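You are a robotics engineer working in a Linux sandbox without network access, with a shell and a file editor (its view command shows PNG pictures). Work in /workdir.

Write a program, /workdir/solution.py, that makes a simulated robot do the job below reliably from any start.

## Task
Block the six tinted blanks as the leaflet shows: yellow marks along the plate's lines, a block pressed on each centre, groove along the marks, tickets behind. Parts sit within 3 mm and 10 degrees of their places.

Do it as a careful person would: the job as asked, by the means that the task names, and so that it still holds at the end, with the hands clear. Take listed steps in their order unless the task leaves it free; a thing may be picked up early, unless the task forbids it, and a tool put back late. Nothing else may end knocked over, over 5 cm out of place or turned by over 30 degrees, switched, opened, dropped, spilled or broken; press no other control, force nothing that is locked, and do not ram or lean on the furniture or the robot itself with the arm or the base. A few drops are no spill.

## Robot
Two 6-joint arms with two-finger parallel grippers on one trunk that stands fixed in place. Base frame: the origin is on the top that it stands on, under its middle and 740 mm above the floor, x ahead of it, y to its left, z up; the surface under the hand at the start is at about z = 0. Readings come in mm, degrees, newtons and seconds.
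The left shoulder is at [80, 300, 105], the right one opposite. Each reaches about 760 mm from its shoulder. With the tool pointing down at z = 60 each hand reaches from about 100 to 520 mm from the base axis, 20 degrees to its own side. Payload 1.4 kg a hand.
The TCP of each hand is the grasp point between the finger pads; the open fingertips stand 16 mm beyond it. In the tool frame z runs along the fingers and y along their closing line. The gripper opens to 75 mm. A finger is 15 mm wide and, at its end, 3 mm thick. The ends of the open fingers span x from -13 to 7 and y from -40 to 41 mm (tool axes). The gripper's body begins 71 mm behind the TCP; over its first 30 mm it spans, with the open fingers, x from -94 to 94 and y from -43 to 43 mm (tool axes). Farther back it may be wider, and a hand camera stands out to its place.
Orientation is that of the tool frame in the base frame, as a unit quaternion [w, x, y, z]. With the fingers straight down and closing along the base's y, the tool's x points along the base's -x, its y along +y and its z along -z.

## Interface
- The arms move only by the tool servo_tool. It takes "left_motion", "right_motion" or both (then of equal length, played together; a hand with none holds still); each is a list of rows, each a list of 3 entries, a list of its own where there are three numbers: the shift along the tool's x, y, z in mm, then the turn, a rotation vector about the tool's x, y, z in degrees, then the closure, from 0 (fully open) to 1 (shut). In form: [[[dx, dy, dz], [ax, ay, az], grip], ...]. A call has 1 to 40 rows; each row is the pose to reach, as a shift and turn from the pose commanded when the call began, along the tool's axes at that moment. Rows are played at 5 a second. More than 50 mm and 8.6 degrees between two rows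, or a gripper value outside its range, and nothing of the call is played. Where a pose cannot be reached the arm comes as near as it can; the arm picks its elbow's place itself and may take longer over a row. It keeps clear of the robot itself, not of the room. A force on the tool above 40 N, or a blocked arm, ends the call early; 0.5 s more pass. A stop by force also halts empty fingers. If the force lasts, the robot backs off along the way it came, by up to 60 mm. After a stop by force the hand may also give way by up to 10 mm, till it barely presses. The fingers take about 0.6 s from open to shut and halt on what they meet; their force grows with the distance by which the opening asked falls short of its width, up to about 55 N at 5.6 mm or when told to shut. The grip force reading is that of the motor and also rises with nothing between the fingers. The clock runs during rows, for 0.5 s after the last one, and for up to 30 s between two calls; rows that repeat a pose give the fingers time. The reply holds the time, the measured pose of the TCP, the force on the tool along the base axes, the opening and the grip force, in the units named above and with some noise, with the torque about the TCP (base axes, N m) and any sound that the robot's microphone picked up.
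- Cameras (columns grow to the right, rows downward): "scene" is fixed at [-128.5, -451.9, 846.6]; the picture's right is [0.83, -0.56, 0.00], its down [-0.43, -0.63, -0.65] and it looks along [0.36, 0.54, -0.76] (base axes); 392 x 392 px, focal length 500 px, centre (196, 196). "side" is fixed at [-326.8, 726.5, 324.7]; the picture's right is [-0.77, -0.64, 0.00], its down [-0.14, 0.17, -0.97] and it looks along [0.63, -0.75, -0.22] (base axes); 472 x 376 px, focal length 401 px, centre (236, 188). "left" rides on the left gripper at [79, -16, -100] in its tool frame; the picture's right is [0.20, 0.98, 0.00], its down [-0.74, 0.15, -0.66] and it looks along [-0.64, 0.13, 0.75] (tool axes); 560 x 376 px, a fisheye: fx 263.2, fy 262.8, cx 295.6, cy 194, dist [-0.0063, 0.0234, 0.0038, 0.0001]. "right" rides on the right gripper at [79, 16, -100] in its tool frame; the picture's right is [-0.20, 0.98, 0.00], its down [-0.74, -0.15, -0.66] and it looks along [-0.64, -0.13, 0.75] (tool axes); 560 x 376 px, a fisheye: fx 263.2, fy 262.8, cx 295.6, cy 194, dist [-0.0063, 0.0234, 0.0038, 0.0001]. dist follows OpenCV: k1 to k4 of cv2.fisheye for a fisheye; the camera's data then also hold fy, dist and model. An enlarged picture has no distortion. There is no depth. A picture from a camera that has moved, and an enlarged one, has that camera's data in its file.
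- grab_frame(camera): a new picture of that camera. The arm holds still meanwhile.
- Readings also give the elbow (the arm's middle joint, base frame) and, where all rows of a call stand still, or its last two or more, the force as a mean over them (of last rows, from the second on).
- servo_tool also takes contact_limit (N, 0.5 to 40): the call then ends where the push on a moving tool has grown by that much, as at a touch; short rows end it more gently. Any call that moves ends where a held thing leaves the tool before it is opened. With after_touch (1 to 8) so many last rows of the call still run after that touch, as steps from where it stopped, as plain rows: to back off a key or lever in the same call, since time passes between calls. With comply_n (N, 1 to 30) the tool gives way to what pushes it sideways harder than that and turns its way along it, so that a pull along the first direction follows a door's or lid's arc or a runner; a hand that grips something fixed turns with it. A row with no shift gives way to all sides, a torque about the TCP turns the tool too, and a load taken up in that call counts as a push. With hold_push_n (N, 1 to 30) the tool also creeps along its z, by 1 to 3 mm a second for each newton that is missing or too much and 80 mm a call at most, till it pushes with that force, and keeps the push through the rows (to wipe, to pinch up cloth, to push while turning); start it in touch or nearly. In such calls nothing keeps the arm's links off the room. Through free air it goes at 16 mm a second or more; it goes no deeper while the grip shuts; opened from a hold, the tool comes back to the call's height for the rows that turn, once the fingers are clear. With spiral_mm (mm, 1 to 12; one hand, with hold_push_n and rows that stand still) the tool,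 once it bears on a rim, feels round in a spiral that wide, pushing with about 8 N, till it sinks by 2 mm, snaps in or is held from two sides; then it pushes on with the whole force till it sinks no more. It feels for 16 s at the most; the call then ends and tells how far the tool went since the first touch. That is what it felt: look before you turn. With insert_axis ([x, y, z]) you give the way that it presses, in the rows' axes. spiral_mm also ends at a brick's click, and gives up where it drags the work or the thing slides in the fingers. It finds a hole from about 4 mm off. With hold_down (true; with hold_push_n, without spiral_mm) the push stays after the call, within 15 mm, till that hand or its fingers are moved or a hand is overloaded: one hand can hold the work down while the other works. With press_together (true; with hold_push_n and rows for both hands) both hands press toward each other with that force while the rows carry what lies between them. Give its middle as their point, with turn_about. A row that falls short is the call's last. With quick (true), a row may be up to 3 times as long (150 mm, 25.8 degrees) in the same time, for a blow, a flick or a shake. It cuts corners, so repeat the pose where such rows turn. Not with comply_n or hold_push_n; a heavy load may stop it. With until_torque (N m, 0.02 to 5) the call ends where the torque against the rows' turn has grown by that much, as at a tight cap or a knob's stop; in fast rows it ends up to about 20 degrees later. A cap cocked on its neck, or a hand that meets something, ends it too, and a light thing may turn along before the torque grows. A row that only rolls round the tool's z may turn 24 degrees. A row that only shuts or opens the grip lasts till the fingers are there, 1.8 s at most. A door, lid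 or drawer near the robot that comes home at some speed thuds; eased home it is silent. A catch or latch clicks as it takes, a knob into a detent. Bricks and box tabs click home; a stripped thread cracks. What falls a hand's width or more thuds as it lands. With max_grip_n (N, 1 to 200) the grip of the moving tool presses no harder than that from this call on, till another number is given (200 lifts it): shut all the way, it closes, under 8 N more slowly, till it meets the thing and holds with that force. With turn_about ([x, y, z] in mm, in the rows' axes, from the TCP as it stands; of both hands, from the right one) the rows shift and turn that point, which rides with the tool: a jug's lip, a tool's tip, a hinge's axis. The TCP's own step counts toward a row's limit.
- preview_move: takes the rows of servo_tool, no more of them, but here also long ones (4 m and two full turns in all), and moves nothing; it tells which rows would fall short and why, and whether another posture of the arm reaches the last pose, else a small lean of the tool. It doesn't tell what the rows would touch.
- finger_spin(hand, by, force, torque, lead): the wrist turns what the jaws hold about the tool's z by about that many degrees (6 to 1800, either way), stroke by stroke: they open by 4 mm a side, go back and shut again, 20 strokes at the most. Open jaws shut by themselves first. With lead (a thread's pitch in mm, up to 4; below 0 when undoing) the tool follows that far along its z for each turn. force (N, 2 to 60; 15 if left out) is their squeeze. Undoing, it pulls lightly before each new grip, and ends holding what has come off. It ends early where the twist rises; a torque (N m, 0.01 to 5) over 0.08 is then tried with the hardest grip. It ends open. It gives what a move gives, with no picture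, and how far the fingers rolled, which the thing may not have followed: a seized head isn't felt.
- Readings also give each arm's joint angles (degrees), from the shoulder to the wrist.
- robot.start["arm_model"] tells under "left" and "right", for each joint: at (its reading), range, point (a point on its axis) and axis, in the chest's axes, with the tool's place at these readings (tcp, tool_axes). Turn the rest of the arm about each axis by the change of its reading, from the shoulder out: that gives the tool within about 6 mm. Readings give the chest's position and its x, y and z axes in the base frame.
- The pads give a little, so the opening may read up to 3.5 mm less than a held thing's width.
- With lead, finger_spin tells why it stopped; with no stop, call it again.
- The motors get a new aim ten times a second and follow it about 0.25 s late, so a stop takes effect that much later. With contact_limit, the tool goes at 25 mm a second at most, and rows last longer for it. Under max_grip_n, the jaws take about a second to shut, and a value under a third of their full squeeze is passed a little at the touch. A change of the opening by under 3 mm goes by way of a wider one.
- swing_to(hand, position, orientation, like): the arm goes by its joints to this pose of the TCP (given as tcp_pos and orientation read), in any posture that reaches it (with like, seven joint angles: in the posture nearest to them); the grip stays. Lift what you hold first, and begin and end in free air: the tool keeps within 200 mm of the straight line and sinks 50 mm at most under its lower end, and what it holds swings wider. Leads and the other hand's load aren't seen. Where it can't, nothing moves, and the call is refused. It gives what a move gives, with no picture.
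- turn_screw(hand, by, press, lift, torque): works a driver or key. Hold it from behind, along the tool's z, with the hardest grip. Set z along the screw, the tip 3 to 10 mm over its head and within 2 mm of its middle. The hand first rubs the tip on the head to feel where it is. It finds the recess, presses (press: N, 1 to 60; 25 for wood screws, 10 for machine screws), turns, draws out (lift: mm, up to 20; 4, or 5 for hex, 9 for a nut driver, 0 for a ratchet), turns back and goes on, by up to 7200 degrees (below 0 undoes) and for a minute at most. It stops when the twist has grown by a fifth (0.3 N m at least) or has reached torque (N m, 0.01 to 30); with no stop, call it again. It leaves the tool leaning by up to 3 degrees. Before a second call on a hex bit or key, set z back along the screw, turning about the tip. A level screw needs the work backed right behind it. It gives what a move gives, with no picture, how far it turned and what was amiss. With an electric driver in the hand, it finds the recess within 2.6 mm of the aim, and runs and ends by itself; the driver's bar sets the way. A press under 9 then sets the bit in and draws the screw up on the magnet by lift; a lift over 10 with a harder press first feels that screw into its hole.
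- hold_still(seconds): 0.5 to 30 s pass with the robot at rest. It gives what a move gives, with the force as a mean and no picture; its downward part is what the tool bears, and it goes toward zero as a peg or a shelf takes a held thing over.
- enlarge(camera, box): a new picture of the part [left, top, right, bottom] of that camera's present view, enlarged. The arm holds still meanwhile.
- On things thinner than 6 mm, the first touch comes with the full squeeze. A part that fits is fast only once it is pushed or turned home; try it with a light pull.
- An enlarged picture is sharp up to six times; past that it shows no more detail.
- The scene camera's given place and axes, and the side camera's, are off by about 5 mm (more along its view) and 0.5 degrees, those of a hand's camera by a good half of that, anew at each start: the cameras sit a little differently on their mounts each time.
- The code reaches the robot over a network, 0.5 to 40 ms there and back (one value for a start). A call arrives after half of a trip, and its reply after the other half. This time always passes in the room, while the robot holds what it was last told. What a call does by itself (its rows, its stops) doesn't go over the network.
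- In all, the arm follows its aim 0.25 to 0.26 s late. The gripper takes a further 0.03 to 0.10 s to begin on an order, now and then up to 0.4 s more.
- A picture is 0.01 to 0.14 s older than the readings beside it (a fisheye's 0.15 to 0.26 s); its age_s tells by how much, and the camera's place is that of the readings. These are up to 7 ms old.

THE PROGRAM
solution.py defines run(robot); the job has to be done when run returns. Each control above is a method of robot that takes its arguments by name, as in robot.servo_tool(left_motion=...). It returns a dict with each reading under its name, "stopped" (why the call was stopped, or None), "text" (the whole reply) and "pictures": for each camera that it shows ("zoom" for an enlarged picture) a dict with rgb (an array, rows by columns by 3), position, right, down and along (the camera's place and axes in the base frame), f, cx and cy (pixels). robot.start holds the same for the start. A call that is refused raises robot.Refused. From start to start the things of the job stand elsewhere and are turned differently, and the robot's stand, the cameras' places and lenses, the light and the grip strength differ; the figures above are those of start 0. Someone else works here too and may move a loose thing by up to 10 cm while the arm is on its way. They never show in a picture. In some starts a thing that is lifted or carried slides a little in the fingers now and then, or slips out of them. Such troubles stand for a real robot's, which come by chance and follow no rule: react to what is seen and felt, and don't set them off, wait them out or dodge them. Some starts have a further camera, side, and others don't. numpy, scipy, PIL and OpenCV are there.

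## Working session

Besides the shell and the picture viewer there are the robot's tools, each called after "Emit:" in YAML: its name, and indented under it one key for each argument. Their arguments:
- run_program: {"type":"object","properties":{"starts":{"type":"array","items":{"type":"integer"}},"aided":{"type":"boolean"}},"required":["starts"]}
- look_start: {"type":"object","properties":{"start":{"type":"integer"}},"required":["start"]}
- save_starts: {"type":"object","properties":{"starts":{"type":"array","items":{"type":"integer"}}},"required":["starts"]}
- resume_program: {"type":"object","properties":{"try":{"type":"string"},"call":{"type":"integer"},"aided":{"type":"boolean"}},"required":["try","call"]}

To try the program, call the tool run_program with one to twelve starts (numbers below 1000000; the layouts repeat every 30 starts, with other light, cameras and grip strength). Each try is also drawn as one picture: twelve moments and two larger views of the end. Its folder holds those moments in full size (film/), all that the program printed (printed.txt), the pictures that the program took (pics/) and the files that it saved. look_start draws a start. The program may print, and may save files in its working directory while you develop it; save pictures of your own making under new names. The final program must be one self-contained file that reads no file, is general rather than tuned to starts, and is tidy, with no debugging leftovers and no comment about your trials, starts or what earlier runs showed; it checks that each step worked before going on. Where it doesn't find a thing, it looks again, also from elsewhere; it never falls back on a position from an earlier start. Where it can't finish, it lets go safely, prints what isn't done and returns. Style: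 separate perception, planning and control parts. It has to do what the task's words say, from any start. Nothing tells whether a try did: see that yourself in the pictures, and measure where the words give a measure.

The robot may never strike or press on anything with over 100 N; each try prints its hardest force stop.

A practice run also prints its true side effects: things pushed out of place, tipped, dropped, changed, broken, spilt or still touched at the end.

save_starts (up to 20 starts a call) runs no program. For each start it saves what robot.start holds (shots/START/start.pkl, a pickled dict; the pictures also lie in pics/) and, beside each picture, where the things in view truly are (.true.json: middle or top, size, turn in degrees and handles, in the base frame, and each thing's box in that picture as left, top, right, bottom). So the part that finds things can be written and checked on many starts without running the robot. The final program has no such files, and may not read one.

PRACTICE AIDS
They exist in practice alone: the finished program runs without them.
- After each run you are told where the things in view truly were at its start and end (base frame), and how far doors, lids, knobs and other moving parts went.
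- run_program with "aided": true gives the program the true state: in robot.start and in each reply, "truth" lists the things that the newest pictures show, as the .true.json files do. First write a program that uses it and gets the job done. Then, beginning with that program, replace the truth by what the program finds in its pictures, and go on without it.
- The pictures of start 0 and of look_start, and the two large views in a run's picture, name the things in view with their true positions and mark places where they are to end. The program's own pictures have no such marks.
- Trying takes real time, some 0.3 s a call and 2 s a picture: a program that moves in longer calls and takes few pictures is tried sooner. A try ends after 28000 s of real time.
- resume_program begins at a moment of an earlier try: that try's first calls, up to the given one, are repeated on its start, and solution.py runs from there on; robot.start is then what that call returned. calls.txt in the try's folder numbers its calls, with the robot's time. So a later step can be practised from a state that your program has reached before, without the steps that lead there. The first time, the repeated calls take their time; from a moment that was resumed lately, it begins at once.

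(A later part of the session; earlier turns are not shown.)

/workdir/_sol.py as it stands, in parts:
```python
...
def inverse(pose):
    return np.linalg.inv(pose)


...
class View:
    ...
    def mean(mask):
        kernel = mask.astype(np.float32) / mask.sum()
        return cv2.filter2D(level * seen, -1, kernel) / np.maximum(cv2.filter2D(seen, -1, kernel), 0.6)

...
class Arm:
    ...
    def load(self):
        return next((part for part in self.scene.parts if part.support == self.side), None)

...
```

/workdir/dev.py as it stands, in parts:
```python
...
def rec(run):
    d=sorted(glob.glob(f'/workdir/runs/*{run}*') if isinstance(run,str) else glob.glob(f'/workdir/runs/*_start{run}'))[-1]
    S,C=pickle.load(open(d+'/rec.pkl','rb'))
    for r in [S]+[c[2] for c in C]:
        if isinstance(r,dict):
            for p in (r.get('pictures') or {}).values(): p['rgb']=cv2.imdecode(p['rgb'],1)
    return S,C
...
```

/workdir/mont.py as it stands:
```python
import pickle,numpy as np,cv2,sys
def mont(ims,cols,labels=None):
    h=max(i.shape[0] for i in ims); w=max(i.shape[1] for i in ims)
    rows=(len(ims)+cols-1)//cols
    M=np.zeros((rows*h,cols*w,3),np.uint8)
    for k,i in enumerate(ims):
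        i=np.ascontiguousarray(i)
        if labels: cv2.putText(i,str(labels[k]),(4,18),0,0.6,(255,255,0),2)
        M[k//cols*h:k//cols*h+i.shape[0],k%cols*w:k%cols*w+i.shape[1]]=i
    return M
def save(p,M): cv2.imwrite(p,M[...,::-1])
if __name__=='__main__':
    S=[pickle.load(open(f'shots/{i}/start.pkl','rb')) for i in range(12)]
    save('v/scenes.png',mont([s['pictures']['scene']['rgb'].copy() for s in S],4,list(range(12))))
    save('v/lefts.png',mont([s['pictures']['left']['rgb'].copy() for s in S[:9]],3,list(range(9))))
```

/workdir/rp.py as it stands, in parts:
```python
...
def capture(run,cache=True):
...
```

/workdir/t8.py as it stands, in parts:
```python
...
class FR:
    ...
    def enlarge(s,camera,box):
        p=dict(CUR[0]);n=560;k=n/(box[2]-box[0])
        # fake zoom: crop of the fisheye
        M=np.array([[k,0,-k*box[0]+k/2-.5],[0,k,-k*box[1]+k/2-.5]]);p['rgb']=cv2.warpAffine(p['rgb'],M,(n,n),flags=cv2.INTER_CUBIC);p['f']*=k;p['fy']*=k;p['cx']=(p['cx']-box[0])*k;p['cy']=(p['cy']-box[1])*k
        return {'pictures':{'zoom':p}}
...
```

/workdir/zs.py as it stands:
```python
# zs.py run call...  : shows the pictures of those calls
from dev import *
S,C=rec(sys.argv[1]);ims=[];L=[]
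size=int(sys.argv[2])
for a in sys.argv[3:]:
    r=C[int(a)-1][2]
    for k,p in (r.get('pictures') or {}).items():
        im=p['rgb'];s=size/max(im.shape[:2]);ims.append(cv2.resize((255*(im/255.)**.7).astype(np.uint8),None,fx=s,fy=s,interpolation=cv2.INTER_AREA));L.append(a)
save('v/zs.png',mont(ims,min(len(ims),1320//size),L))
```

```bash
cd /workdir; grep -n "PICK" runs/020_start72/log.txt | cut -c1-90 | tail -8; awk '/PICK #5[0-9][0-9] brown ticket/{f=1} f{print; n++} n>48{exit}' runs/020_start72/log.txt | cut -c1-140
```

```text
184:PICK #419 blue block right lean 0 cost 1.9 [236 -227 9] sag [-0.0 -0.3 -0.2 0.0 0.1 0.
197:PICK #458 blue block right lean 5 cost 4.0 [283 -210 9] sag [-0.0 0.0 -0.3 0.1 0.1 0.0
210:PICK #504 grey ticket left lean 5 cost 0.4 [455 307 8] sag [0.0 0.1 -0.2 0.1 0.0 -0.0]
222:PICK #536 brown ticket left lean 15 cost 2.4 [385 299 8] sag [-0.1 0.0 -0.5 0.4 0.1 -0
272:PICK #667 brown ticket left lean 15 cost 2.3 [450 128 10] sag [0.1 -0.2 -0.1 0.1 0.0 0
323:PICK #840 brown ticket left lean 15 cost 2.4 [450 128 10] sag [-0.0 -0.1 -0.6 0.2 0.0 
337:PICK #877 grey ticket left lean 0 cost 0.4 [488 312 8] sag [-0.0 -0.3 -0.1 -0.1 -0.0 -
347:PICK #904 green ticket left lean 30 cost 6.0 [384 300 8] sag [-0.0 -0.0 -0.1 0.0 -0.1 
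PICK #536 brown ticket left lean 15 cost 2.4 [385 299 8] sag [-0.1 0.0 -0.5 0.4 0.1 -0.1] fr [0.1 0.7 0.4 0.6 0.5 0.3]
   #539 al 0.85 ticket 0.96 hand[1.2 -2.1 26.3 -0.4 -0.3 0.3]
   #542 al 0.83 ticket 0.91 hand[0.7 0.0 2.7 -0.0 -0.1 0.1]
    nudge 0x [0.1 0.0 0.1] -> [0.1 0.0 0.1]
   #545 al 0.79 ticket 0.94 hand[-0.5 0.2 -3.1 0.9 0.1 -0.2]
    nudge 0x [-0.1 -0.1 0.0] -> [-0.1 -0.1 0.0]
   #548 al 0.80 ticket 0.92 hand[-0.1 0.3 -2.2 0.8 -0.0 -0.2]
   #552 al 0.83 ticket 0.95 w0.2 held[-1.7 0.3 6.9]
   #555 al 0.79 ticket 0.90 miss[-4.5 -1.5 24.5 -1.2 2.1 -0.0] F[6 -3 1]
    poise [33 39 62 65 74 -55]
   #558 al 0.77 ticket 0.84 miss[1.5 0.5 23.0 1.2 -1.7 -0.4] F[6 -4 2]
    nudge 5x [-0.6 1.0 0.2] -> [0.2 -0.1 0.2]
   #565 al 0.78 ticket 0.97 miss[1.9 2.1 22.6 1.9 -2.5 -0.4] F[3 -2 0]
    nudge 9x [0.9 0.5 0.2] -> [1.2 -0.5 -0.1]
   #576 al 0.78 ticket 0.97 miss[2.0 2.2 23.3 2.2 -3.4 0.1] F[1 -0 0]
    nudge 3x [1.4 0.3 -0.1] -> [-0.0 0.1 -0.1]
   #581 al 0.77 ticket 0.97 miss[0.6 1.9 22.9 2.1 -3.5 0.1] F[5 -4 3]
    nudge 2x [0.6 -0.4 -0.1] -> [-0.2 -0.1 -0.1]
   #585 al 0.76 ticket 0.88 miss[-1.2 0.3 20.9 1.4 -2.2 -0.0] F[2 -1 0]
    nudge 7x [-1.4 -0.9 0.0] -> [0.2 -0.1 0.2]
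   #594 al 0.76 ticket 0.97 miss[1.6 2.2 23.6 2.5 -3.5 -0.0] F[2 -2 -1]
    nudge 8x [1.1 0.1 -0.0] -> [0.9 0.6 0.2]
   #604 al 0.78 ticket 0.97 miss[2.9 1.6 24.1 2.5 -4.3 -0.6] F[6 -3 1]
    nudge 9x [0.9 1.5 0.3] -> [-0.3 -0.9 -0.1]
   #615 al 0.78 ticket 0.97 miss[-0.9 2.0 22.3 2.8 -3.8 0.1] F[-1 0 -0]
!! setback #615 the brown ticket could not be steered over its place
PUT BACK #615
   #618 al 0.83 ticket 0.97 miss[2.7 0.6 32.1 0.6 -1.0 0.2] F[0 -0 2]
    poise [-1 10 104 62 73 -84]
   #621 al 0.81 ticket 0.91 miss[-1.1 0.2 22.8 1.3 -0.8 -0.1] F[2 -0 0]
    nudge 2x [-2.1 -0.9 0.1] -> [0.2 0.2 0.1]
   #625 al 0.82 ticket 0.95 miss[0.9 3.0 23.3 2.2 -1.6 0.0] F[-2 -0 -1]
    nudge 8x [0.5 0.5 -0.0] -> [-0.6 -0.2 -0.1]
   #635 al 0.81 ticket 0.97 miss[0.1 1.6 23.4 1.9 -2.1 0.1] F[-0 -1 -0]
    nudge 6x [-0.6 -0.0 -0.1] -> [0.0 0.1 -0.1]
   #643 al 0.81 ticket 0.97 miss[0.6 2.3 23.9 2.1 -2.5 0.1] F[2 -0 -0]
   #646 al 0.78 ticket 0.94 miss[0.3 -0.6 9.4 -0.4 -2.3 0.0] F[-1 0 1]
   #649 al 0.76 ticket 0.85 miss[-1.3 0.1 1.4 0.1 -0.2 0.2] F[-1 1 2]
   #653 al 0.85 ticket 1.00 AT[0.0 0.0 -0.0]
STOCK #653 ['ticket'] [455 48 384 300]
  id #656 block [317 30 27] NO 0.27
  id #657 block [328 52 27] NO 0.29
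  id #658 block [372 50 27] NO 0.40
  id #659 block [376 60 27] NO 0.27
  id #660 block [377 34 27] NO 0.36
  id #661 block [403 60 27] NO 0.27
  id #662 ticket [453 48 10] NO 0.37
  id #663 ticket [455 -32 10] NO 0.45
  id #666 block [428 438 0] NO 0.21
```

```bash
cd /workdir; cat > c1.py <<'E'
from dev import *
from rp import capture
for c in capture('020_start72'):
    if 400<c['i']<420:
        H=c['hand'];P=c['after'];L=inverse(H)@P
        print(c['i'],c['kind'],c['support'],'world',P[:3,3],'inplate',(inverse(c['plate'])@P)[:3,3],'inhand',L[:3,3],'hand',(inverse(c['plate'])@H)[:3,3],'off',c['offsets'])
print(H[:3,:3])
E
python3 c1.py; grep -h "id #.* ticket" runs/020_*/log.txt | grep -v NO | awk '{print $(NF-2),$(NF-1),$NF}' | sort | awk '{a[$1]=a[$1]" "$2"/"$3} END{for(k in a)print k,a[k]}'
```

```text
402 block left world [ 193.55 -205.07   35.4 ] inplate [-165.84 -244.92   35.4 ] inhand [-0.56 -0.18 20.31] hand [-165.13 -243.71   55.67] off [-1.62  0.24  1.42  1.01  0.91 -1.72]
405 block left world [393.1  123.33  65.18] inplate [42.08 78.27 65.18] inhand [-0.33  0.21 20.52] hand [42.88 79.25 85.66] off [-1.58 -0.18  0.45  1.41  0.25 -1.88]
405 blank plate world [390.15 126.05  22.  ] inplate [39.2  81.06 22.  ] inhand [-3.58  4.97 63.5 ] hand [42.88 79.25 85.66] off [-1.58 -0.18  0.45  1.41  0.25 -1.88]
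408 block left world [391.91 124.7   42.31] inplate [40.93 79.66 42.31] inhand [-0.31  0.22 20.51] hand [41.21 80.72 62.79] off [-1.57 -0.07  0.51  1.34  0.22 -1.93]
408 blank plate world [390.09 125.97  22.  ] inplate [39.14 80.98 22.  ] inhand [-1.21  3.18 40.7 ] hand [41.21 80.72 62.79] off [-1.57 -0.07  0.51  1.34  0.22 -1.93]
411 block left world [392.27 125.92  42.16] inplate [41.33 80.87 42.16] inhand [-0.49  0.32 20.4 ] hand [41.5  81.63 62.55] off [-1.62 -0.15  0.5   1.31  0.29 -1.99]
411 blank plate world [390.04 126.26  22.  ] inplate [39.11 81.27 22.  ] inhand [-0.32  2.89 40.52] hand [41.5  81.63 62.55] off [-1.62 -0.15  0.5   1.31  0.29 -1.99]
418 block plate world [395.17 122.11  30.  ] inplate [44.12 77.   30.  ] inhand [-1.72 -5.38 41.86] hand [41.21 81.82 71.86] off [-1.95 -0.07  0.53  1.12  0.17 -1.99]
418 blank plate world [390.26 125.89  22.  ] inplate [39.3 80.9 22. ] inhand [-1.65  0.8  49.87] hand [41.21 81.82 71.86] off [-1.95 -0.07  0.53  1.12  0.17 -1.99]
[[-0.69 -0.72 -0.05]
 [-0.72  0.69 -0.05]
 [ 0.07 -0.   -1.  ]]
brown  -0.02/1.00 0.01/0.63 0.04/1.00 0.30/0.97
grey  -0.00/0.61 -0.00/0.63 -0.00/0.94 -0.01/0.91 -0.01/0.98 -0.01/0.99 -0.01/0.99 -0.01/1.00 -0.01/1.00 -0.01/1.00 -0.02/0.82 -0.02/0.99 -0.02/1.00 -0.02/1.00 -0.02/1.00 -0.02/1.00 -0.02/1.00 -0.02/1.00 -0.02/1.00 -0.03/0.96 -0.03/0.99 -0.03/1.00 -0.03/1.00 -0.03/1.00 -0.04/1.00 0.00/0.82 0.00/0.97 0.01/0.97 0.01/0.99 0.01/1.00
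green  -0.00/0.99 -0.03/0.85 -0.03/0.99 -0.03/1.00 -0.05/0.61 -0.05/0.68 -0.06/0.63 -0.06/0.64 -0.06/0.67 -0.34/1.00
```

```bash
cd /workdir; for s in 63 64 65 66 72 73 74 84 86 88; do echo $s $(grep -h "id #.* ticket" runs/020_start$s/log.txt | grep -v NO | head -4| awk '{print $2,$(NF-2),$(NF-1),$NF,"|"}'); done; python3 - <<'E'
import json
for i in (0,12,14):
    for t in json.load(open(f'/workdir/shots/{i}/pics/000_scene.true.json'))['things']:
        if 'ticket' in t['name']: print(i,{k:v for k,v in t.items() if k!='box'})
E
python3 zs.py 020_start72 330 $(grep -h "id #.* ticket" runs/020_start72/log.txt | grep -v NO | head -4| awk '{print substr($2,2)}') 539 552 565 653
```

```text
63 #17 grey -0.01 0.99 | #18 grey -0.03 1.00 | #19 grey -0.02 1.00 | #914 green -0.03 0.85 |
64 #18 grey -0.01 1.00 | #19 grey -0.02 0.99 | #20 grey -0.02 1.00 |
65 #19 grey -0.02 1.00 | #20 grey -0.04 1.00 | #21 grey -0.03 1.00 |
66 #19 grey 0.01 1.00 | #20 grey -0.01 0.91 | #68 green -0.03 0.99 |
72 #17 grey 0.01 0.97 | #43 grey -0.01 1.00 | #94 green -0.03 1.00 | #667 green -0.34 1.00 |
73 #17 grey 0.00 0.97 | #18 grey -0.01 0.99 | #19 brown 0.04 1.00 |
74 #20 grey 0.01 0.99 | #21 grey -0.00 0.94 | #78 green -0.06 0.63 | #496 green -0.06 0.64 |
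84 #17 grey -0.01 1.00 | #18 grey -0.02 1.00 | #19 grey -0.01 0.98 | #969 brown 0.01 0.63 |
86 #18 grey -0.02 1.00 | #19 grey -0.03 0.99 | #20 grey -0.03 1.00 |
88 #17 grey -0.02 1.00 | #18 grey -0.03 0.96 | #19 grey -0.02 1.00 |
0 {'name': 'job ticket', 'centre': [457.0, 336.0, 33.0], 'size': [60.0, 1.0, 50.0], 'yaw': -86.0, 'tilt': 3, 'foot_top_z': [8.0, 58.0]}
0 {'name': 'job ticket', 'centre': [492.0, 338.0, 33.0], 'size': [60.0, 1.0, 50.0], 'yaw': -86.0, 'tilt': 3, 'foot_top_z': [8.0, 58.0]}
0 {'name': 'job ticket', 'centre': [387.0, 331.0, 33.0], 'size': [60.0, 1.0, 50.0], 'yaw': -86.0, 'tilt': 3, 'foot_top_z': [8.0, 58.0]}
12 {'name': 'job ticket', 'centre': [462.0, 295.0, 33.0], 'size': [60.0, 1.0, 50.0], 'yaw': -85.0, 'tilt': 3, 'foot_top_z': [8.0, 58.0]}
12 {'name': 'job ticket', 'centre': [497.0, 298.0, 33.0], 'size': [60.0, 1.0, 50.0], 'yaw': -85.0, 'tilt': 3, 'foot_top_z': [8.0, 58.0]}
12 {'name': 'job ticket', 'centre': [393.0, 289.0, 33.0], 'size': [60.0, 1.0, 50.0], 'yaw': -85.0, 'tilt': 3, 'foot_top_z': [8.0, 58.0]}
14 {'name': 'job ticket', 'centre': [301.0, 632.0, 33.0], 'size': [60.0, 1.0, 50.0], 'yaw': -87.0, 'tilt': 3, 'foot_top_z': [8.0, 58.0]}
14 {'name': 'job ticket', 'centre': [336.0, 634.0, 33.0], 'size': [60.0, 1.0, 50.0], 'yaw': -87.0, 'tilt': 3, 'foot_top_z': [8.0, 58.0]}
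14 {'name': 'job ticket', 'centre': [231.0, 629.0, 33.0], 'size': [60.0, 1.0, 50.0], 'yaw': -87.0, 'tilt': 3, 'foot_top_z': [8.0, 58.0]}
```

View /workdir/v/zs.png

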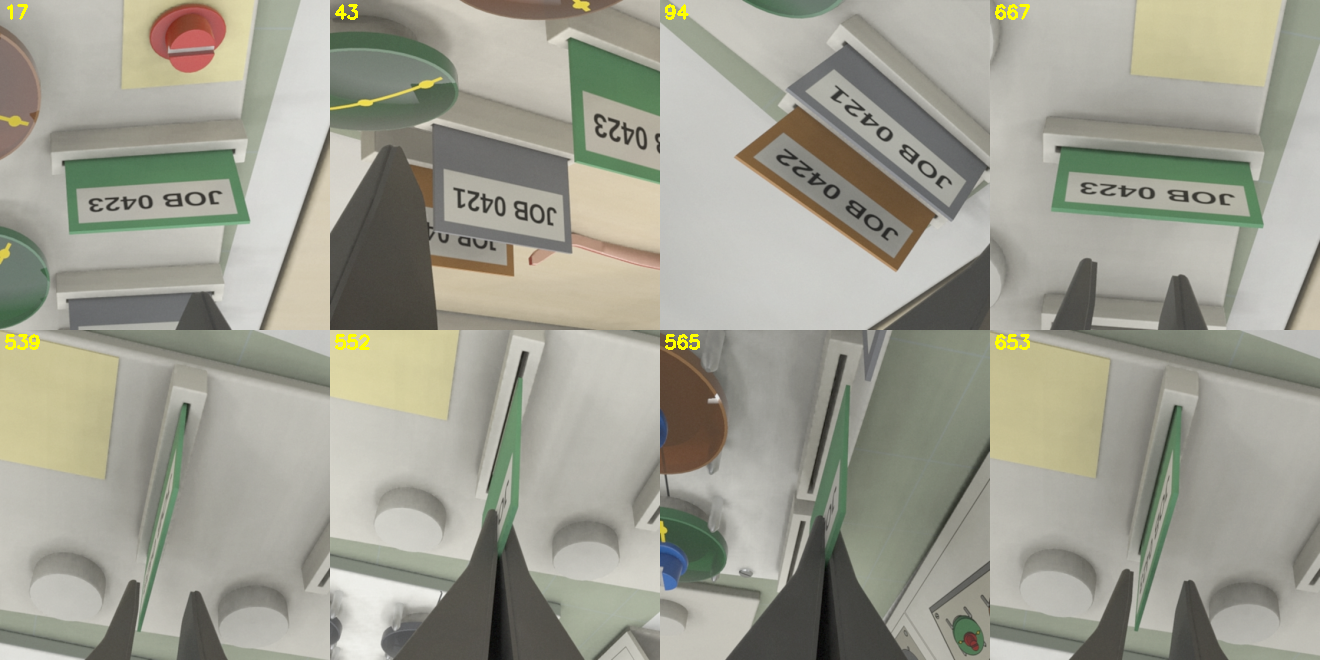

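```bash
cd /workdir; ls runs/020_start64/film; python3 - <<'E'
import cv2,glob,numpy as np
from mont import mont,save
ims=[];L=[]
for s in (63,64,65,66,73,84,86,88):
    im=cv2.imread(f'runs/020_start{s}/film.png')[...,::-1]
    print(im.shape);break
f=sorted(glob.glob('runs/020_start64/film/*'));print([(x[-20:],cv2.imread(x).shape) for x in f[-3:]])
E
```

```text
00_0s.png
01_21s.png
02_57s.png
03_80s.png
04_110s.png
05_138s.png
06_196s.png
07_253s.png
08_313s.png
09_400s.png
10_556s.png
11_618s.png
(1000, 1280, 3)
[('t64/film/09_400s.png', (400, 640, 3)), ('t64/film/10_556s.png', (400, 640, 3)), ('t64/film/11_618s.png', (400, 640, 3))]
```

```bash
cd /workdir; cat > ends.py <<'E'
# ends.py prefix : the last film frame of each run
import cv2,glob,sys,numpy as np
from mont import mont,save
ims=[];L=[]
for d in sorted(glob.glob(f'runs/{sys.argv[1]}*')):
    im=cv2.imread(sorted(glob.glob(d+'/film/*'))[-1])[...,::-1]
    ims.append(np.ascontiguousarray(im[70:330,150:490]));L.append(d.split('start')[-1])
save('v/ends.png',mont(ims,4,L))
E
python3 ends.py 020
```

```text
(no output)
```

View /workdir/v/ends.png

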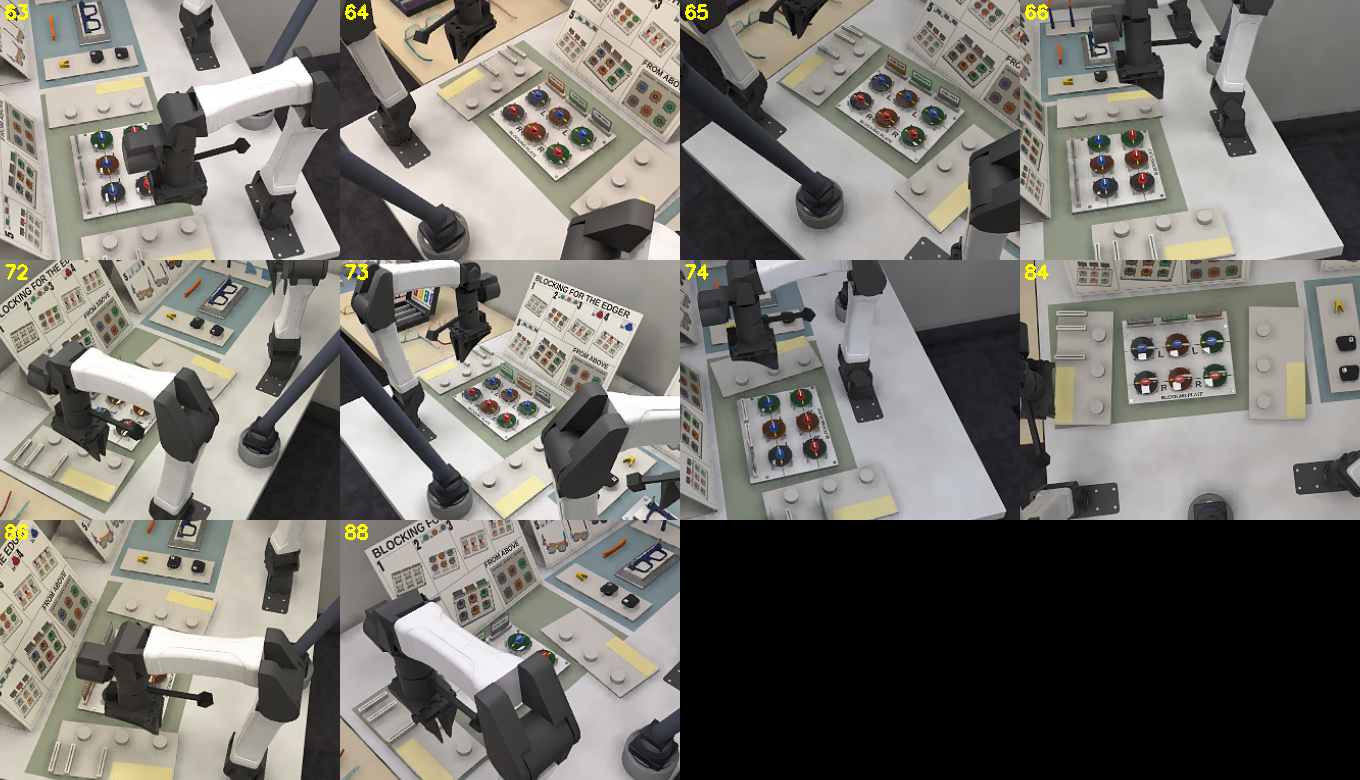

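```bash
cd /workdir; sed -n 408,420p runs/020_start72/calls.txt | cut -c1-100; cat > mk1.py <<'E'
from dev import *
S,C=rec('020_start72')
calls=[(n,k) for n,k,r in C[411:418]]
open('solution.py','w').write(f'''
CALLS={calls!r}
def show(tag,r):
    t=r.get('truth') or []
    t=t.get('things',t) if isinstance(t,dict) else t
    near=[(x['name'][:10],x.get('centre'),x.get('yaw'),x.get('tilt')) for x in t if x.get('centre') and abs(x['centre'][0]-392)<20 and abs(x['centre'][1]-125)<20]
    print(tag,r.get('left_tcp_pos'),near)
def run(robot):
    show('start',robot.start)
    for i,(n,k) in enumerate(CALLS):
        r=getattr(robot,n)(**k);show(412+i,r)
        if n=='servo_tool':
            r=robot.enlarge(camera='left',box=CALLS[-1][1]['box']);show('  z',r)
''')
E
python3 mk1.py
```

```text
408 426.1 s enlarge
409 427.3 s servo_tool
410 427.4 s grab_frame
411 427.6 s enlarge
412 429.4 s servo_tool
413 432.7 s servo_tool
414 434.4 s servo_tool
415 435.6 s servo_tool
416 436.7 s servo_tool
417 436.7 s grab_frame
418 436.9 s enlarge
419 442.9 s servo_tool
420 447.7 s servo_tool
```

Emit:
resume_program:
  try: "020_start72"
  call: 411
  aided: true

```text
start 72: the program ran to its end; ended at 437 s after 12 calls; force stops 0; side effects: none; picture: runs/021_start72/film.png
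truly, at the start (base frame, mm): tinted blank middle [282.0, 213.0, 24.0], turned -50.0 degrees; edging block middle [260.0, 289.0, 16.0], turned -85.0 degrees; tinted blank middle [377.0, -148.0, 24.0], turned -145.0 degrees; edging block middle [187.0, -210.0, 16.0], turned -95.0 degrees; job ticket middle [462.0, 295.0, 33.0], turned -85.0 degrees; tinted blank middle [208.0, -134.0, 24.0], turned -15.0 degrees; edging block middle [305.0, 293.0, 16.0], turned -85.0 degrees; tinted blank middle [366.0, 221.0, 24.0], turned -110.0 degrees; edging block middle [229.0, -232.0, 16.0], turned -144.0 degrees; job ticket middle [497.0, 298.0, 33.0], turned -85.0 degrees; tinted blank middle [451.0, 229.0, 24.0], turned -25.0 degrees; edging block middle [350.0, 297.0, 16.0], turned -85.0 degrees; tinted blank middle [293.0, -141.0, 24.0], turned -75.0 degrees; edging block middle [276.0, -217.0, 16.0], turned -95.0 degrees; job ticket middle [393.0, 289.0, 33.0], turned -85.0 degrees; blank board middle [373.0, 256.0, 11.0], turned -85.0 degrees
truly, at the end (base frame, mm): tinted blank middle [392.0, 116.0, 26.0], turned -90.0 degrees; edging block middle [312.0, 114.0, 36.0], turned -90.0 degrees; tinted blank middle [312.0, 114.0, 26.0], turned -90.0 degrees; edging block middle [392.0, 116.0, 36.0], turned -90.0 degrees; job ticket middle [460.0, 295.0, 33.0], turned -85.0 degrees; tinted blank middle [393.0, 36.0, 26.0], turned 90.0 degrees; edging block middle [312.0, -44.0, 36.0], turned -91.0 degrees; tinted blank middle [312.0, 34.0, 26.0], turned -90.0 degrees; edging block middle [229.0, -232.0, 16.0], turned -144.0 degrees; job ticket middle [496.0, 298.0, 33.0], turned -85.0 degrees; tinted blank middle [312.0, -44.0, 26.0], turned 89.0 degrees; edging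 block middle [311.0, 34.0, 36.0], turned -91.0 degrees; tinted blank middle [393.0, -46.0, 26.0], turned -90.0 degrees; edging block middle [276.0, -217.0, 16.0], turned -95.0 degrees; job ticket middle [390.0, 289.0, 33.0], turned -85.0 degrees; blank board middle [373.0, 256.0, 11.0], turned -85.0 degrees
truly, parts that move: teal right temple turns from 0 (shut) to 89 (open) degrees: 0 at the start, 0 to 0 on the way, 0 at the end; left frame hinge turns from 0 (shut) to 80 (open) degrees: 0 at the start, 0 to 0 on the way, 0 at the end
start [395.3, 112.6, 63.5] [('tinted bla', [392.0, 116.0, 26.0], -90.0, 0), ('edging blo', [394.0, 115.0, 49.0], -90.0, 2)]
412 [393.3, 113.6, 50.7] [('tinted bla', [392.0, 116.0, 26.0], -90.0, 0), ('edging blo', [392.0, 116.0, 37.0], -90.0, 1)]
  z None [('tinted bla', [392.0, 116.0, 26.0], -90.0, 0), ('edging blo', [392.0, 116.0, 37.0], -90.0, 1)]
413 [393.7, 113.7, 46.8] [('tinted bla', [392.0, 116.0, 26.0], -90.0, 0), ('edging blo', [392.0, 116.0, 37.0], -90.0, 1)]
  z None [('tinted bla', [392.0, 116.0, 26.0], -90.0, 0), ('edging blo', [392.0, 116.0, 37.0], -90.0, 1)]
414 [393.4, 111.8, 50.8] [('tinted bla', [392.0, 116.0, 26.0], -90.0, 0), ('edging blo', [392.0, 116.0, 37.0], -90.0, 1)]
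  z None [('tinted bla', [392.0, 116.0, 26.0], -90.0, 0), ('edging blo', [392.0, 116.0, 37.0], -90.0, 1)]
415 [393.2, 111.8, 51.2] [('tinted bla', [392.0, 116.0, 26.0], -90.0, 0), ('edging blo', [392.0, 116.0, 36.0], -90.0, 5)]
  z None [('tinted bla', [392.0, 116.0, 26.0], -90.0, 0), ('edging blo', [392.0, 116.0, 36.0], -90.0, 5)]
416 [393.4, 111.6, 73.4] [('tinted bla', [392.0, 116.0, 26.0], -90.0, 0), ('edging blo', [392.0, 116.0, 36.0], -90.0, 5)]
  z None [('tinted bla', [392.0, 116.0, 26.0], -90.0, 0), ('edging blo', [392.0, 116.0, 36.0], -90.0, 5)]
417 None [('tinted bla', [392.0, 116.0, 26.0], -90.0, 0), ('edging blo', [392.0, 116.0, 36.0], -90.0, 5)]
418 None [('tinted bla', [392.0, 116.0, 26.0], -90.0, 0), ('edging blo', [392.0, 116.0, 36.0], -90.0, 5)]
```

```bash
cd /workdir; cat > mk1.py <<'E'
from dev import *
S,C=rec('020_start72')
calls=[(n,k) for n,k,r in C[411:418]]
open('solution.py','w').write(f'''
CALLS={calls!r}
def show(tag,r,all=False):
    t=r.get('truth') or []
    t=t.get('things',t) if isinstance(t,dict) else t
    near=[(x['name'][:10],x.get('centre'),x.get('tilt'),x.get('foot_top_z')) for x in t if x.get('centre') and (abs(x['centre'][0]-392)<20 and abs(x['centre'][1]-125)<20 or all and 'edging' in x['name'])]
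    print(tag,r.get('left_tcp_pos'),r.get('left_contact_force'),r.get('stopped'),near)
def run(robot):
    show('start',robot.grab_frame(camera='left'),True)
    for i,(n,k) in enumerate(CALLS[:3]):
        r=getattr(robot,n)(**k);show(412+i,r)
    r=robot.servo_tool(left_motion=[[[0,0,-z],[0,0,0],1] for z in (4,8,12,16,20,20)])
    show('lift',r)
    show('lift',robot.grab_frame(camera='left'),True)
''')
E
python3 mk1.py
```

```text
(no output)
```

Emit:
resume_program:
  try: "020_start72"
  call: 411
  aided: true

```text
start 72: the program ran to its end; ended at 436 s after 6 calls; force stops 0; side effects: bl blue is still touched; picture: runs/022_start72/film.png
truly, at the start (base frame, mm): tinted blank middle [282.0, 213.0, 24.0], turned -50.0 degrees; edging block middle [260.0, 289.0, 16.0], turned -85.0 degrees; tinted blank middle [377.0, -148.0, 24.0], turned -145.0 degrees; edging block middle [187.0, -210.0, 16.0], turned -95.0 degrees; job ticket middle [462.0, 295.0, 33.0], turned -85.0 degrees; tinted blank middle [208.0, -134.0, 24.0], turned -15.0 degrees; edging block middle [305.0, 293.0, 16.0], turned -85.0 degrees; tinted blank middle [366.0, 221.0, 24.0], turned -110.0 degrees; edging block middle [229.0, -232.0, 16.0], turned -144.0 degrees; job ticket middle [497.0, 298.0, 33.0], turned -85.0 degrees; tinted blank middle [451.0, 229.0, 24.0], turned -25.0 degrees; edging block middle [350.0, 297.0, 16.0], turned -85.0 degrees; tinted blank middle [293.0, -141.0, 24.0], turned -75.0 degrees; edging block middle [276.0, -217.0, 16.0], turned -95.0 degrees; job ticket middle [393.0, 289.0, 33.0], turned -85.0 degrees; blank board middle [373.0, 256.0, 11.0], turned -85.0 degrees
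truly, at the end (base frame, mm): tinted blank middle [393.0, 115.0, 39.0], turned -90.0 degrees; edging block middle [312.0, 114.0, 36.0], turned -90.0 degrees; tinted blank middle [312.0, 114.0, 26.0], turned -90.0 degrees; edging block middle [394.0, 115.0, 49.0], turned -90.0 degrees; job ticket middle [460.0, 295.0, 33.0], turned -85.0 degrees; tinted blank middle [393.0, 36.0, 26.0], turned 90.0 degrees; tinted blank middle [312.0, 34.0, 26.0], turned -90.0 degrees; edging block middle [229.0, -232.0, 16.0], turned -144.0 degrees; job ticket middle [496.0, 298.0, 33.0], turned -85.0 degrees; tinted blank middle [312.0, -44.0, 26.0], turned 89.0 degrees; edging block middle [311.0, 34.0, 36.0], turned -91.0 degrees; tinted blank middle [393.0, -46.0, 26.0], turned -90.0 degrees; edging block middle [276.0, -217.0, 16.0], turned -95.0 degrees; job ticket middle [390.0, 289.0, 33.0], turned -85.0 degrees; blank board middle [373.0, 256.0, 11.0], turned -85.0 degrees; left safety lens middle [288.0, -354.0, 23.0], turned -90.0 degrees
start None None None [('tinted bla', [392.0, 116.0, 26.0], 0, [22.0, 30.0]), ('edging blo', [312.0, 114.0, 36.0], 5, [28.0, 44.0]), ('edging blo', [394.0, 115.0, 49.0], 2, [42.0, 57.0]), ('edging blo', [229.0, -232.0, 16.0], 0, [9.0, 23.0]), ('edging blo', [311.0, 34.0, 36.0], 5, [28.0, 44.0]), ('edging blo', [276.0, -217.0, 16.0], 0, [9.0, 23.0])]
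412 [393.7, 113.1, 50.5] [-3.7, 2.0, 2.0] None [('tinted bla', [392.0, 116.0, 26.0], 0, [22.0, 30.0]), ('edging blo', [392.0, 116.0, 37.0], 1, [30.0, 44.0])]
413 [393.9, 114.0, 46.7] [0.3, -0.5, 22.3] None [('tinted bla', [392.0, 116.0, 26.0], 0, [22.0, 30.0]), ('edging blo', [392.0, 116.0, 37.0], 1, [29.0, 44.0])]
414 [393.5, 111.8, 50.6] [-1.5, 0.8, 1.1] None [('tinted bla', [392.0, 116.0, 26.0], 0, [22.0, 30.0]), ('edging blo', [392.0, 116.0, 37.0], 1, [30.0, 44.0])]
lift [394.8, 113.3, 63.3] [-1.6, 1.1, -1.3] None [('tinted bla', [393.0, 115.0, 39.0], 5, [32.0, 46.0]), ('edging blo', [394.0, 115.0, 49.0], 1, [42.0, 56.0])]
lift None None None [('tinted bla', [393.0, 115.0, 39.0], 5, [32.0, 46.0]), ('edging blo', [312.0, 114.0, 36.0], 5, [28.0, 44.0]), ('edging blo', [394.0, 115.0, 49.0], 1, [42.0, 56.0]), ('edging blo', [229.0, -232.0, 16.0], 0, [9.0, 23.0]), ('edging blo', [311.0, 34.0, 36.0], 5, [28.0, 44.0]), ('edging blo', [276.0, -217.0, 16.0], 0, [9.0, 23.0])]
```

```bash
cd /workdir; cat > mk1.py <<'E'
from dev import *
S,C=rec('020_start72')
calls=[(n,k) for n,k,r in C[411:418]]
open('solution.py','w').write(f'''
CALLS={calls!r}
def show(tag,r,all=False):
    t=r.get('truth') or []
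    t=t.get('things',t) if isinstance(t,dict) else t
    near=[(x.get('centre'),x.get('tilt'),x.get('yaw')) for x in t if x.get('centre') and (abs(x['centre'][0]-392)<25 and abs(x['centre'][1]-120)<25 or all and 'edging' in x['name'])]
    print(tag,r.get('left_tcp_pos'),r.get('left_contact_force'),r.get('left_grip_width'),r.get('stopped'),near)
def run(robot):
    robot.grab_frame(camera='left')
    for i,(n,k) in enumerate(CALLS[:3]):
        r=getattr(robot,n)(**k)
    show('pressed',r)
    for k in range(7):
        r=robot.servo_tool(left_motion=[[[0,-y,0.2],[0,0,0],1] for y in (3,6,9,9,9,9)])
        show('drag',r)
    r=robot.servo_tool(left_motion=[[[0,y,0],[0,0,0],1] for y in (15,30,45,50,50)]);show('back',r)
''')
E
python3 mk1.py
```

```text
(no output)
```

Emit:
resume_program:
  try: "020_start72"
  call: 411
  aided: true

```text
start 72: the program ran to its end; ended at 448 s after 12 calls; force stops 0; side effects: bl blue is still touched; picture: runs/023_start72/film.png
truly, at the start (base frame, mm): tinted blank middle [282.0, 213.0, 24.0], turned -50.0 degrees; edging block middle [260.0, 289.0, 16.0], turned -85.0 degrees; tinted blank middle [377.0, -148.0, 24.0], turned -145.0 degrees; edging block middle [187.0, -210.0, 16.0], turned -95.0 degrees; job ticket middle [462.0, 295.0, 33.0], turned -85.0 degrees; tinted blank middle [208.0, -134.0, 24.0], turned -15.0 degrees; edging block middle [305.0, 293.0, 16.0], turned -85.0 degrees; tinted blank middle [366.0, 221.0, 24.0], turned -110.0 degrees; edging block middle [229.0, -232.0, 16.0], turned -144.0 degrees; job ticket middle [497.0, 298.0, 33.0], turned -85.0 degrees; tinted blank middle [451.0, 229.0, 24.0], turned -25.0 degrees; edging block middle [350.0, 297.0, 16.0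], turned -85.0 degrees; tinted blank middle [293.0, -141.0, 24.0], turned -75.0 degrees; edging block middle [276.0, -217.0, 16.0], turned -95.0 degrees; job ticket middle [393.0, 289.0, 33.0], turned -85.0 degrees; blank board middle [373.0, 256.0, 11.0], turned -85.0 degrees
truly, at the end (base frame, mm): tinted blank middle [393.0, 115.0, 26.0], turned -91.0 degrees; edging block middle [312.0, 114.0, 36.0], turned -90.0 degrees; tinted blank middle [312.0, 114.0, 26.0], turned -90.0 degrees; edging block middle [426.0, 86.0, 23.0], turned -89.0 degrees; job ticket middle [460.0, 295.0, 33.0], turned -85.0 degrees; tinted blank middle [393.0, 36.0, 26.0], turned 90.0 degrees; edging block middle [312.0, -44.0, 36.0], turned -91.0 degrees; tinted blank middle [312.0, 34.0, 26.0], turned -90.0 degrees; edging block middle [229.0, -232.0, 16.0], turned -144.0 degrees; job ticket middle [496.0, 298.0, 33.0], turned -85.0 degrees; tinted blank middle [312.0, -44.0, 26.0], turned 89.0 degrees; edging block middle [311.0, 34.0, 36.0], turned -91.0 degrees; tinted blank middle [393.0, -46.0, 26.0], turned -90.0 degrees; edging block middle [276.0, -217.0, 16.0], turned -95.0 degrees; job ticket middle [390.0, 289.0, 33.0], turned -85.0 degrees; blank board middle [373.0, 256.0, 11.0], turned -85.0 degrees
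pressed [393.4, 112.0, 50.6] [-1.4, 0.7, 1.7] 13.4 None [([392.0, 116.0, 26.0], 0, -90.0), ([392.0, 116.0, 37.0], 1, -90.0)]
drag [395.7, 110.2, 51.1] [-4.3, 3.2, 0.0] 13.4 None [([394.0, 114.0, 26.0], 2, -90.0), ([394.0, 115.0, 37.0], 1, -90.0)]
drag [396.4, 109.0, 51.0] [-5.0, 4.8, 0.1] 13.4 None [([394.0, 114.0, 27.0], 3, -90.0), ([395.0, 114.0, 38.0], 2, -90.0)]
drag [396.9, 108.2, 51.4] [-5.6, 4.5, 0.8] 13.4 None [([394.0, 114.0, 27.0], 5, -91.0), ([395.0, 114.0, 38.0], 4, -91.0)]
drag [397.7, 107.1, 51.7] [-7.1, 5.0, 1.5] 13.4 None [([394.0, 114.0, 28.0], 7, -91.0), ([395.0, 113.0, 39.0], 6, -91.0)]
drag [398.3, 106.4, 52.0] [-8.0, 5.5, 1.9] 13.4 None [([394.0, 114.0, 29.0], 10, -92.0), ([396.0, 113.0, 39.0], 8, -91.0)]
drag [427.8, 84.1, 50.7] [-5.3, 2.9, -0.7] 13.4 None [([393.0, 115.0, 26.0], 0, -91.0)]
drag [441.7, 73.4, 49.4] [-4.5, 3.0, -1.5] 13.4 None [([393.0, 115.0, 26.0], 0, -91.0)]
back [425.5, 85.0, 39.0] [6.2, -5.6, -2.5] 13.4 None [([393.0, 115.0, 26.0], 0, -91.0)]
```

```bash
cd /workdir; cat > c2.py <<'E'
import glob,re,numpy as np
R=[]
for d in sorted(glob.glob('runs/0[12]*/log.txt')):
    po=None;last=None;held=None;lean=None
    for l in open(d):
        if m:=re.search(r'PICK.* lean (\d+)',l): lean=int(m[1])
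        if m:=re.search(r'poise \[(.*)\]',l): po=np.array(m[1].split(),float)
        if m:=re.search(r'block .*held\[(.*?)\]',l): held=np.array(m[1].split(),float)
        if m:=re.search(r'block .*miss\[(.*?)\]',l): last=np.array(m[1].split(),float)
        if (m:=re.search(r'block .*AT\[(.*?)\]',l)) and po is not None and len(po)==6:
            a=np.array(m[1].split(),float);w=np.array([-a[1],a[0]])
            h=np.radians(-po[0]+po[5]);ty=np.array([-np.sin(h),np.cos(h)]);tx=np.array([np.cos(h),np.sin(h)])
            az=np.radians(-po[0]);rad=np.array([np.cos(az),np.sin(az)]);tan=np.array([-np.sin(az),np.cos(az)])
            R.append((abs(w@tx),abs(w@ty),abs(w@rad),abs(w@tan),a[2]))
            if np.hypot(*a[:2])>1.75 or abs(a[2])>3: print(d[5:16],np.round(R[-1],1),'lean',lean,po,'held',held,'last',last)
R=np.array(R);print(len(R),'rms',np.sqrt((R**2).mean(0)).round(2),'median',np.median(R,0).round(2))
E
python3 c2.py
```

```text
020_start63 [1.7 0.7 1.7 0.7 0.6] lean 0 [ 45.  21.  94.  65.  90. -44.] held [ 0.8  0.  13.2] last [-1.2 -1.1 11.6 -0.9  1.8  0.2]
020_start64 [0.2 0.5 0.4 0.4 3.9] lean 0 [ 19.  -2. 121.  57.  87. 109.] held [-0.2  0.1 11.9] last [-0.4 -2.7 10.6 -1.6 -0.2  0.5]
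020_start64 [ 0.6  1.   0.8  0.8 -3.4] lean 25 [ 31.  13. 106.  35.  82. -13.] held [ 0.7  0.  11.5] last [-1.7 -1.7 11.9 -2.2  0.9 -0.1]
020_start65 [ 0.5  0.5  0.6  0.4 -3.2] lean 0 [54. 29. 81. 68. 92. 84.] held [-0.7  0.   9.3] last [-1.6 -1.4 10.8 -1.5  0.7 -0.3]
020_start65 [1.7 0.4 0.5 1.7 0.1] lean 0 [ 59.  17.  98.  63.  91. -61.] held [-0.1  0.  11. ] last [-3.  -1.2 12.2 -1.2  1.7  0.2]
020_start65 [1.2 1.6 1.9 0.7 1.5] lean 0 [  56.   33.   75.   69.   90. -108.] held [ 0.7  0.  12.1] last [-0.6  1.6 10.9  1.7  0.2 -0.4]
020_start66 [0.1 0.4 0.4 0.2 3.1] lean 0 [-38.  14. 102.  64.  91.  52.] held [ 1.1  0.2 13.5] last [ 1.4 -1.4 12.9 -1.2 -2.4 -0.2]
020_start72 [ 0.3  0.3  0.2  0.4 -4.1] lean 0 [ 45.  10. 108.  59.  89. -74.] held [ 0.2  0.2 11.4] last [-2.2 -1.5 11.8 -1.5  1.1  0.1]
020_start72 [ 0.7  0.7  0.4  1.  -5.5] lean 0 [ 49.  29.  81.  66.  90. 110.] held [ 0.   0.  10.7] last [-0.7 -1.  10.7 -2.   0.6 -0. ]
020_start72 [ 0.3  6.6  6.2  2.2 -1.1] lean 5 [21. 27. 86. 65. 86. 68.] held [ 0.2 -0.2 10.3] last [-0.1 -2.2 12.2 -1.6  0.7 -0.1]
020_start73 [ 0.3  0.3  0.4  0.2 -3.5] lean 5 [ 45.   5. 112.  55.  88. -13.] held [-1.5  0.2 12.3] last [ 2.9  2.7 12.5  2.2 -1.7 -0.4]
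020_start73 [0.8 1.6 1.6 0.7 0.1] lean 0 [ 15.   0. 118.  58.  90. -87.] held [-1.7  0.  12.2] last [-1.4 -3.4 14.4 -3.1  1.1  0.5]
020_start74 [0.9 0.2 0.9 0.3 3.5] lean 0 [-56.  -6. 123.  55.  90.  35.] held [ 0.4 -0.6  9.7] last [ 3.7 -3.2 13.5 -2.1 -3.9 -0. ]
020_start74 [0.3 1.8 1.5 1.  0.7] lean 0 [-15. -30. 139.  60.  91.  46.] held [ 0.6  0.  12.2] last [ 1.6 -7.9 13.9 -6.4 -1.7  0.1]
020_start84 [2.7 1.6 3.1 0.6 0.8] lean 0 [ 51.  28.  83.  68.  91. -41.] held [-1.9  0.2 12.1] last [-0.7 -1.1  9.4 -1.1  1.5  0.2]
020_start84 [1.7 0.8 0.2 1.9 0.2] lean 0 [ 33.  27.  84.  64.  91. 109.] held [ 0.4 -0.2 10.2] last [-2.   1.4 11.   1.   1.   0.2]
020_start86 [0.8 1.7 1.5 1.2 4. ] lean 20 [ 46.  22.  91.  59.  68. -75.] held [ 1.9  0.1 13.4] last [ 1.   2.6 10.7  1.4 -0.7  0.1]
020_start88 [ 0.3  0.7  0.5  0.5 -4.9] lean 15 [ 37.  31.  77.  63.  73. -66.] held [ 1.8  0.2 13.4] last [-1.5 -1.9 14.  -1.7  0.7  0.2]
60 rms [0.85 1.15 1.21 0.76 2.05] median [0.51 0.5  0.57 0.51 0.25]
```

```bash
cd /workdir; cat > c3.py <<'E'
# contact attempts of tickets: lead corner's error (along, across, height) and yaw at each look near or in the slot
import glob,re,sys,numpy as np
for d in sorted(glob.glob(f'runs/{sys.argv[1]}*/log.txt')):
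    out=[];n=0
    for l in open(d):
        if re.search(r'PICK.*ticket|PUT BACK',l):
            out.append('\n   '+('P' if 'PICK' in l else 'B')+(re.search(r'lean (\d+)',l)[1] if 'PICK' in l else ''));po=0;n=0
        if not out: continue
        if (m:=re.search(r'poise \[(.*)\]',l)) and not po: po=1;out.append('e'+m[1].split()[2])
        if m:=re.search(r'ticket .*miss\[(.*?)\]',l):
            v=np.array(m[1].split(),float);n+=1
            if v[2]<17: out.append(f'({n}) {v[0]:.1f},{v[1]:.1f},{v[2]:.0f}/{v[5]:.1f}');n=0
        if l.startswith('!!'): out.append(f'({n})!!')
    if '74' not in d: print(d[5:16],*out)
E
python3 c3.py 020 | cut -c1-330
```

```text
020_start63 
   P0 e72 (7) -0.2,-0.4,9/-0.3 (1) -0.7,-0.3,-1/-0.0 
   P5 e73 (6) -1.6,-2.1,8/-0.1 (1) -1.8,-2.2,8/-0.4 (1) -1.9,-2.0,8/-0.3 (1) -2.1,-1.8,7/-0.2 (7) -0.7,-0.9,8/0.1 (1) 0.5,0.1,-2/-0.3 
   P25 e59 (9)!! 
   B e77 (4) 0.5,-0.6,12/-0.0 (1) -1.3,-0.9,2/0.1 (1) -1.1,-0.5,2/0.3 (1) -0.9,-0.6,2/0.2 (5) 0.5,-1.0,8/0.0 (1) -0.1,-1.4,2/0.7 (1) 2.0,-1.0,2/-0.3 (1) 2.5,-0.9,3/0.2 (4) 0.3,-0.8,8/0.2 (1) 0.7,-0.8,2/0.3 (1) 0.8,-0.8,2/0.1 (1) 0.8,-0.7,2/0.1 (6) 0.7,-1.0,12/0.1 (1) -0.1,-0.8,2/0.1 (1) -0.0,-0.6,2/0.2 (1) 0.2,-0.5,2/0.4 (7) 1.2
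   P20 e52 (4) 0.3,-0.3,13/0.3 (3) 0.4,0.2,12/-0.1 (1) 0.8,-0.0,1/0.1
020_start64 
   P0 e76 (3) -0.5,-0.0,12/0.2 (1) -0.1,-0.1,-1/-0.2 
   P0 e64 (6) -0.1,0.1,11/0.0 (1) 0.4,-0.8,-1/0.0 
   P20 e58 (8) -0.6,-0.3,11/-0.0 (1) -0.5,0.3,4/0.2 (1) -0.3,0.8,2/0.2 (1) -0.3,0.8,1/0.2
020_start65 
   P0 e77 (5) -0.2,0.1,11/0.3 (1) -1.9,0.1,0/0.2 
   P10 e70 (5) -0.0,-0.5,13/-0.2 (8) -0.0,0.4,11/-0.1 (1) 0.4,0.7,2/-0.0 (1) -0.7,1.0,0/-0.3 
   P20 e54 (6) -0.3,-0.1,12/-0.4 (4) 0.3,-0.2,11/-0.3 (1) -0.8,-0.0,6/0.2 (1) -0.5,0.7,3/-0.0 (1) 1.0,0.9,1/0.1
020_start66 
   P10 e76 (5) 0.7,-0.7,12/0.0 (6) 0.2,-0.5,10/0.4 (1) -0.0,0.3,1/-0.2 
   P15 e69 (6) 0.5,-2.1,9/0.1 (1) -2.1,1.2,8/0.5 (1) -1.4,0.4,8/-1.0 (1) -2.5,1.3,8/0.1 (5) 0.7,-0.6,10/0.1 (1) -0.7,-0.5,-1/0.2 
   P20 e78 (4) -0.3,-0.4,8/0.6 (1) -0.0,0.1,-0/-0.1
020_start72 
   P5 e67 (3) -0.2,-0.2,12/-0.0 (1) 0.3,-0.4,1/0.8 
   P15 e62 (9)!! 
   B e104 (6) 0.3,-0.6,9/0.0 (1) -1.3,0.1,1/0.2 
   P15 e58 (9)!! 
   B e74 (9) -0.5,-0.1,10/0.1 (1) -1.1,0.7,2/0.1 (1) -1.1,0.8,1/0.0 
   P15 e57 (4) -0.1,-0.1,11/-0.1 (1) 0.4,0.5,0/0.2 
   P0 e73 (3) -0.3,-0.6,10/0.2 (1) 0.3,-0.4,-1/-0.3 
   P30 e59 (8) 0.2,-0.4,10/-0.1 (1) -0.0,0.5,3/0.1 (1) -0.1,0.7,1/0.1
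020_start73 
   P0 e97 (6) 0.5,-0.6,12/0.4 (1) -0.9,0.2,2/0.4 (1) -0.6,0.3,-0/0.2 
   P0 e73 (5) -0.1,-0.3,9/-0.3 (1) 0.1,0.1,-2/0.2 
   P0 e91 (7) 0.5,-0.4,12/-0.4 (1) 0.6,0.9,1/-0.1
020_start84 
   P0 e73 (3) -0.2,-1.6,10/0.4 (1) 1.5,0.3,5/-0.2 (1) 1.0,0.2,-1/-0.1 
   P20 e61 (4) 0.3,-0.3,12/-0.3 (3) 0.7,0.0,13/-0.1 (8) 0.4,0.9,13/-0.0 (5) -0.7,-0.8,14/-0.1 (4) 0.7,-0.6,11/0.2 (1) -0.7,0.5,3/0.1 (1) 0.8,0.7,-1/0.2 
   P30 e54 (5) -0.2,-0.3,13/-0.1 (6) 0.2,-0.7,14/0.0 (6) -0.2,0.4,12/0.2 (12)!! 
   B e73 (9)!! 
   P30 e53 (5) 0.3,0.2,12/-0.2 (1) 0.6,0.0,2/-0.0 (1) 0.3,0.4,0/0.0 
   P0 e69 (5) -0.1,-0.7,12/-0.2 (1) -0.2,-0.6,-1/-0.0
020_start86 
   P0 e76 (5) 0.7,-0.9,10/-0.4 (1) -0.7,-0.1,-0/0.4 
   P0 e65 (5) -0.5,-0.5,10/-0.2 (1) -0.1,-0.2,-1/-0.2 
   P20 e56 (5) -0.1,-0.7,14/-0.1 (7) 0.5,0.1,10/0.1 (1) 0.4,0.4,1/0.4
020_start88 
   P0 e70 (10) -0.3,-0.4,5/-0.0 (1) -0.4,-0.4,-0/-0.0 
   P15 e62 (5) -0.1,0.1,7/-0.0 (1) -0.7,0.8,1/0.4 
   P30 e60 (4) -0.4,-0.3,10/-0.1 (1) -0.3,0.4,0/0.3
```

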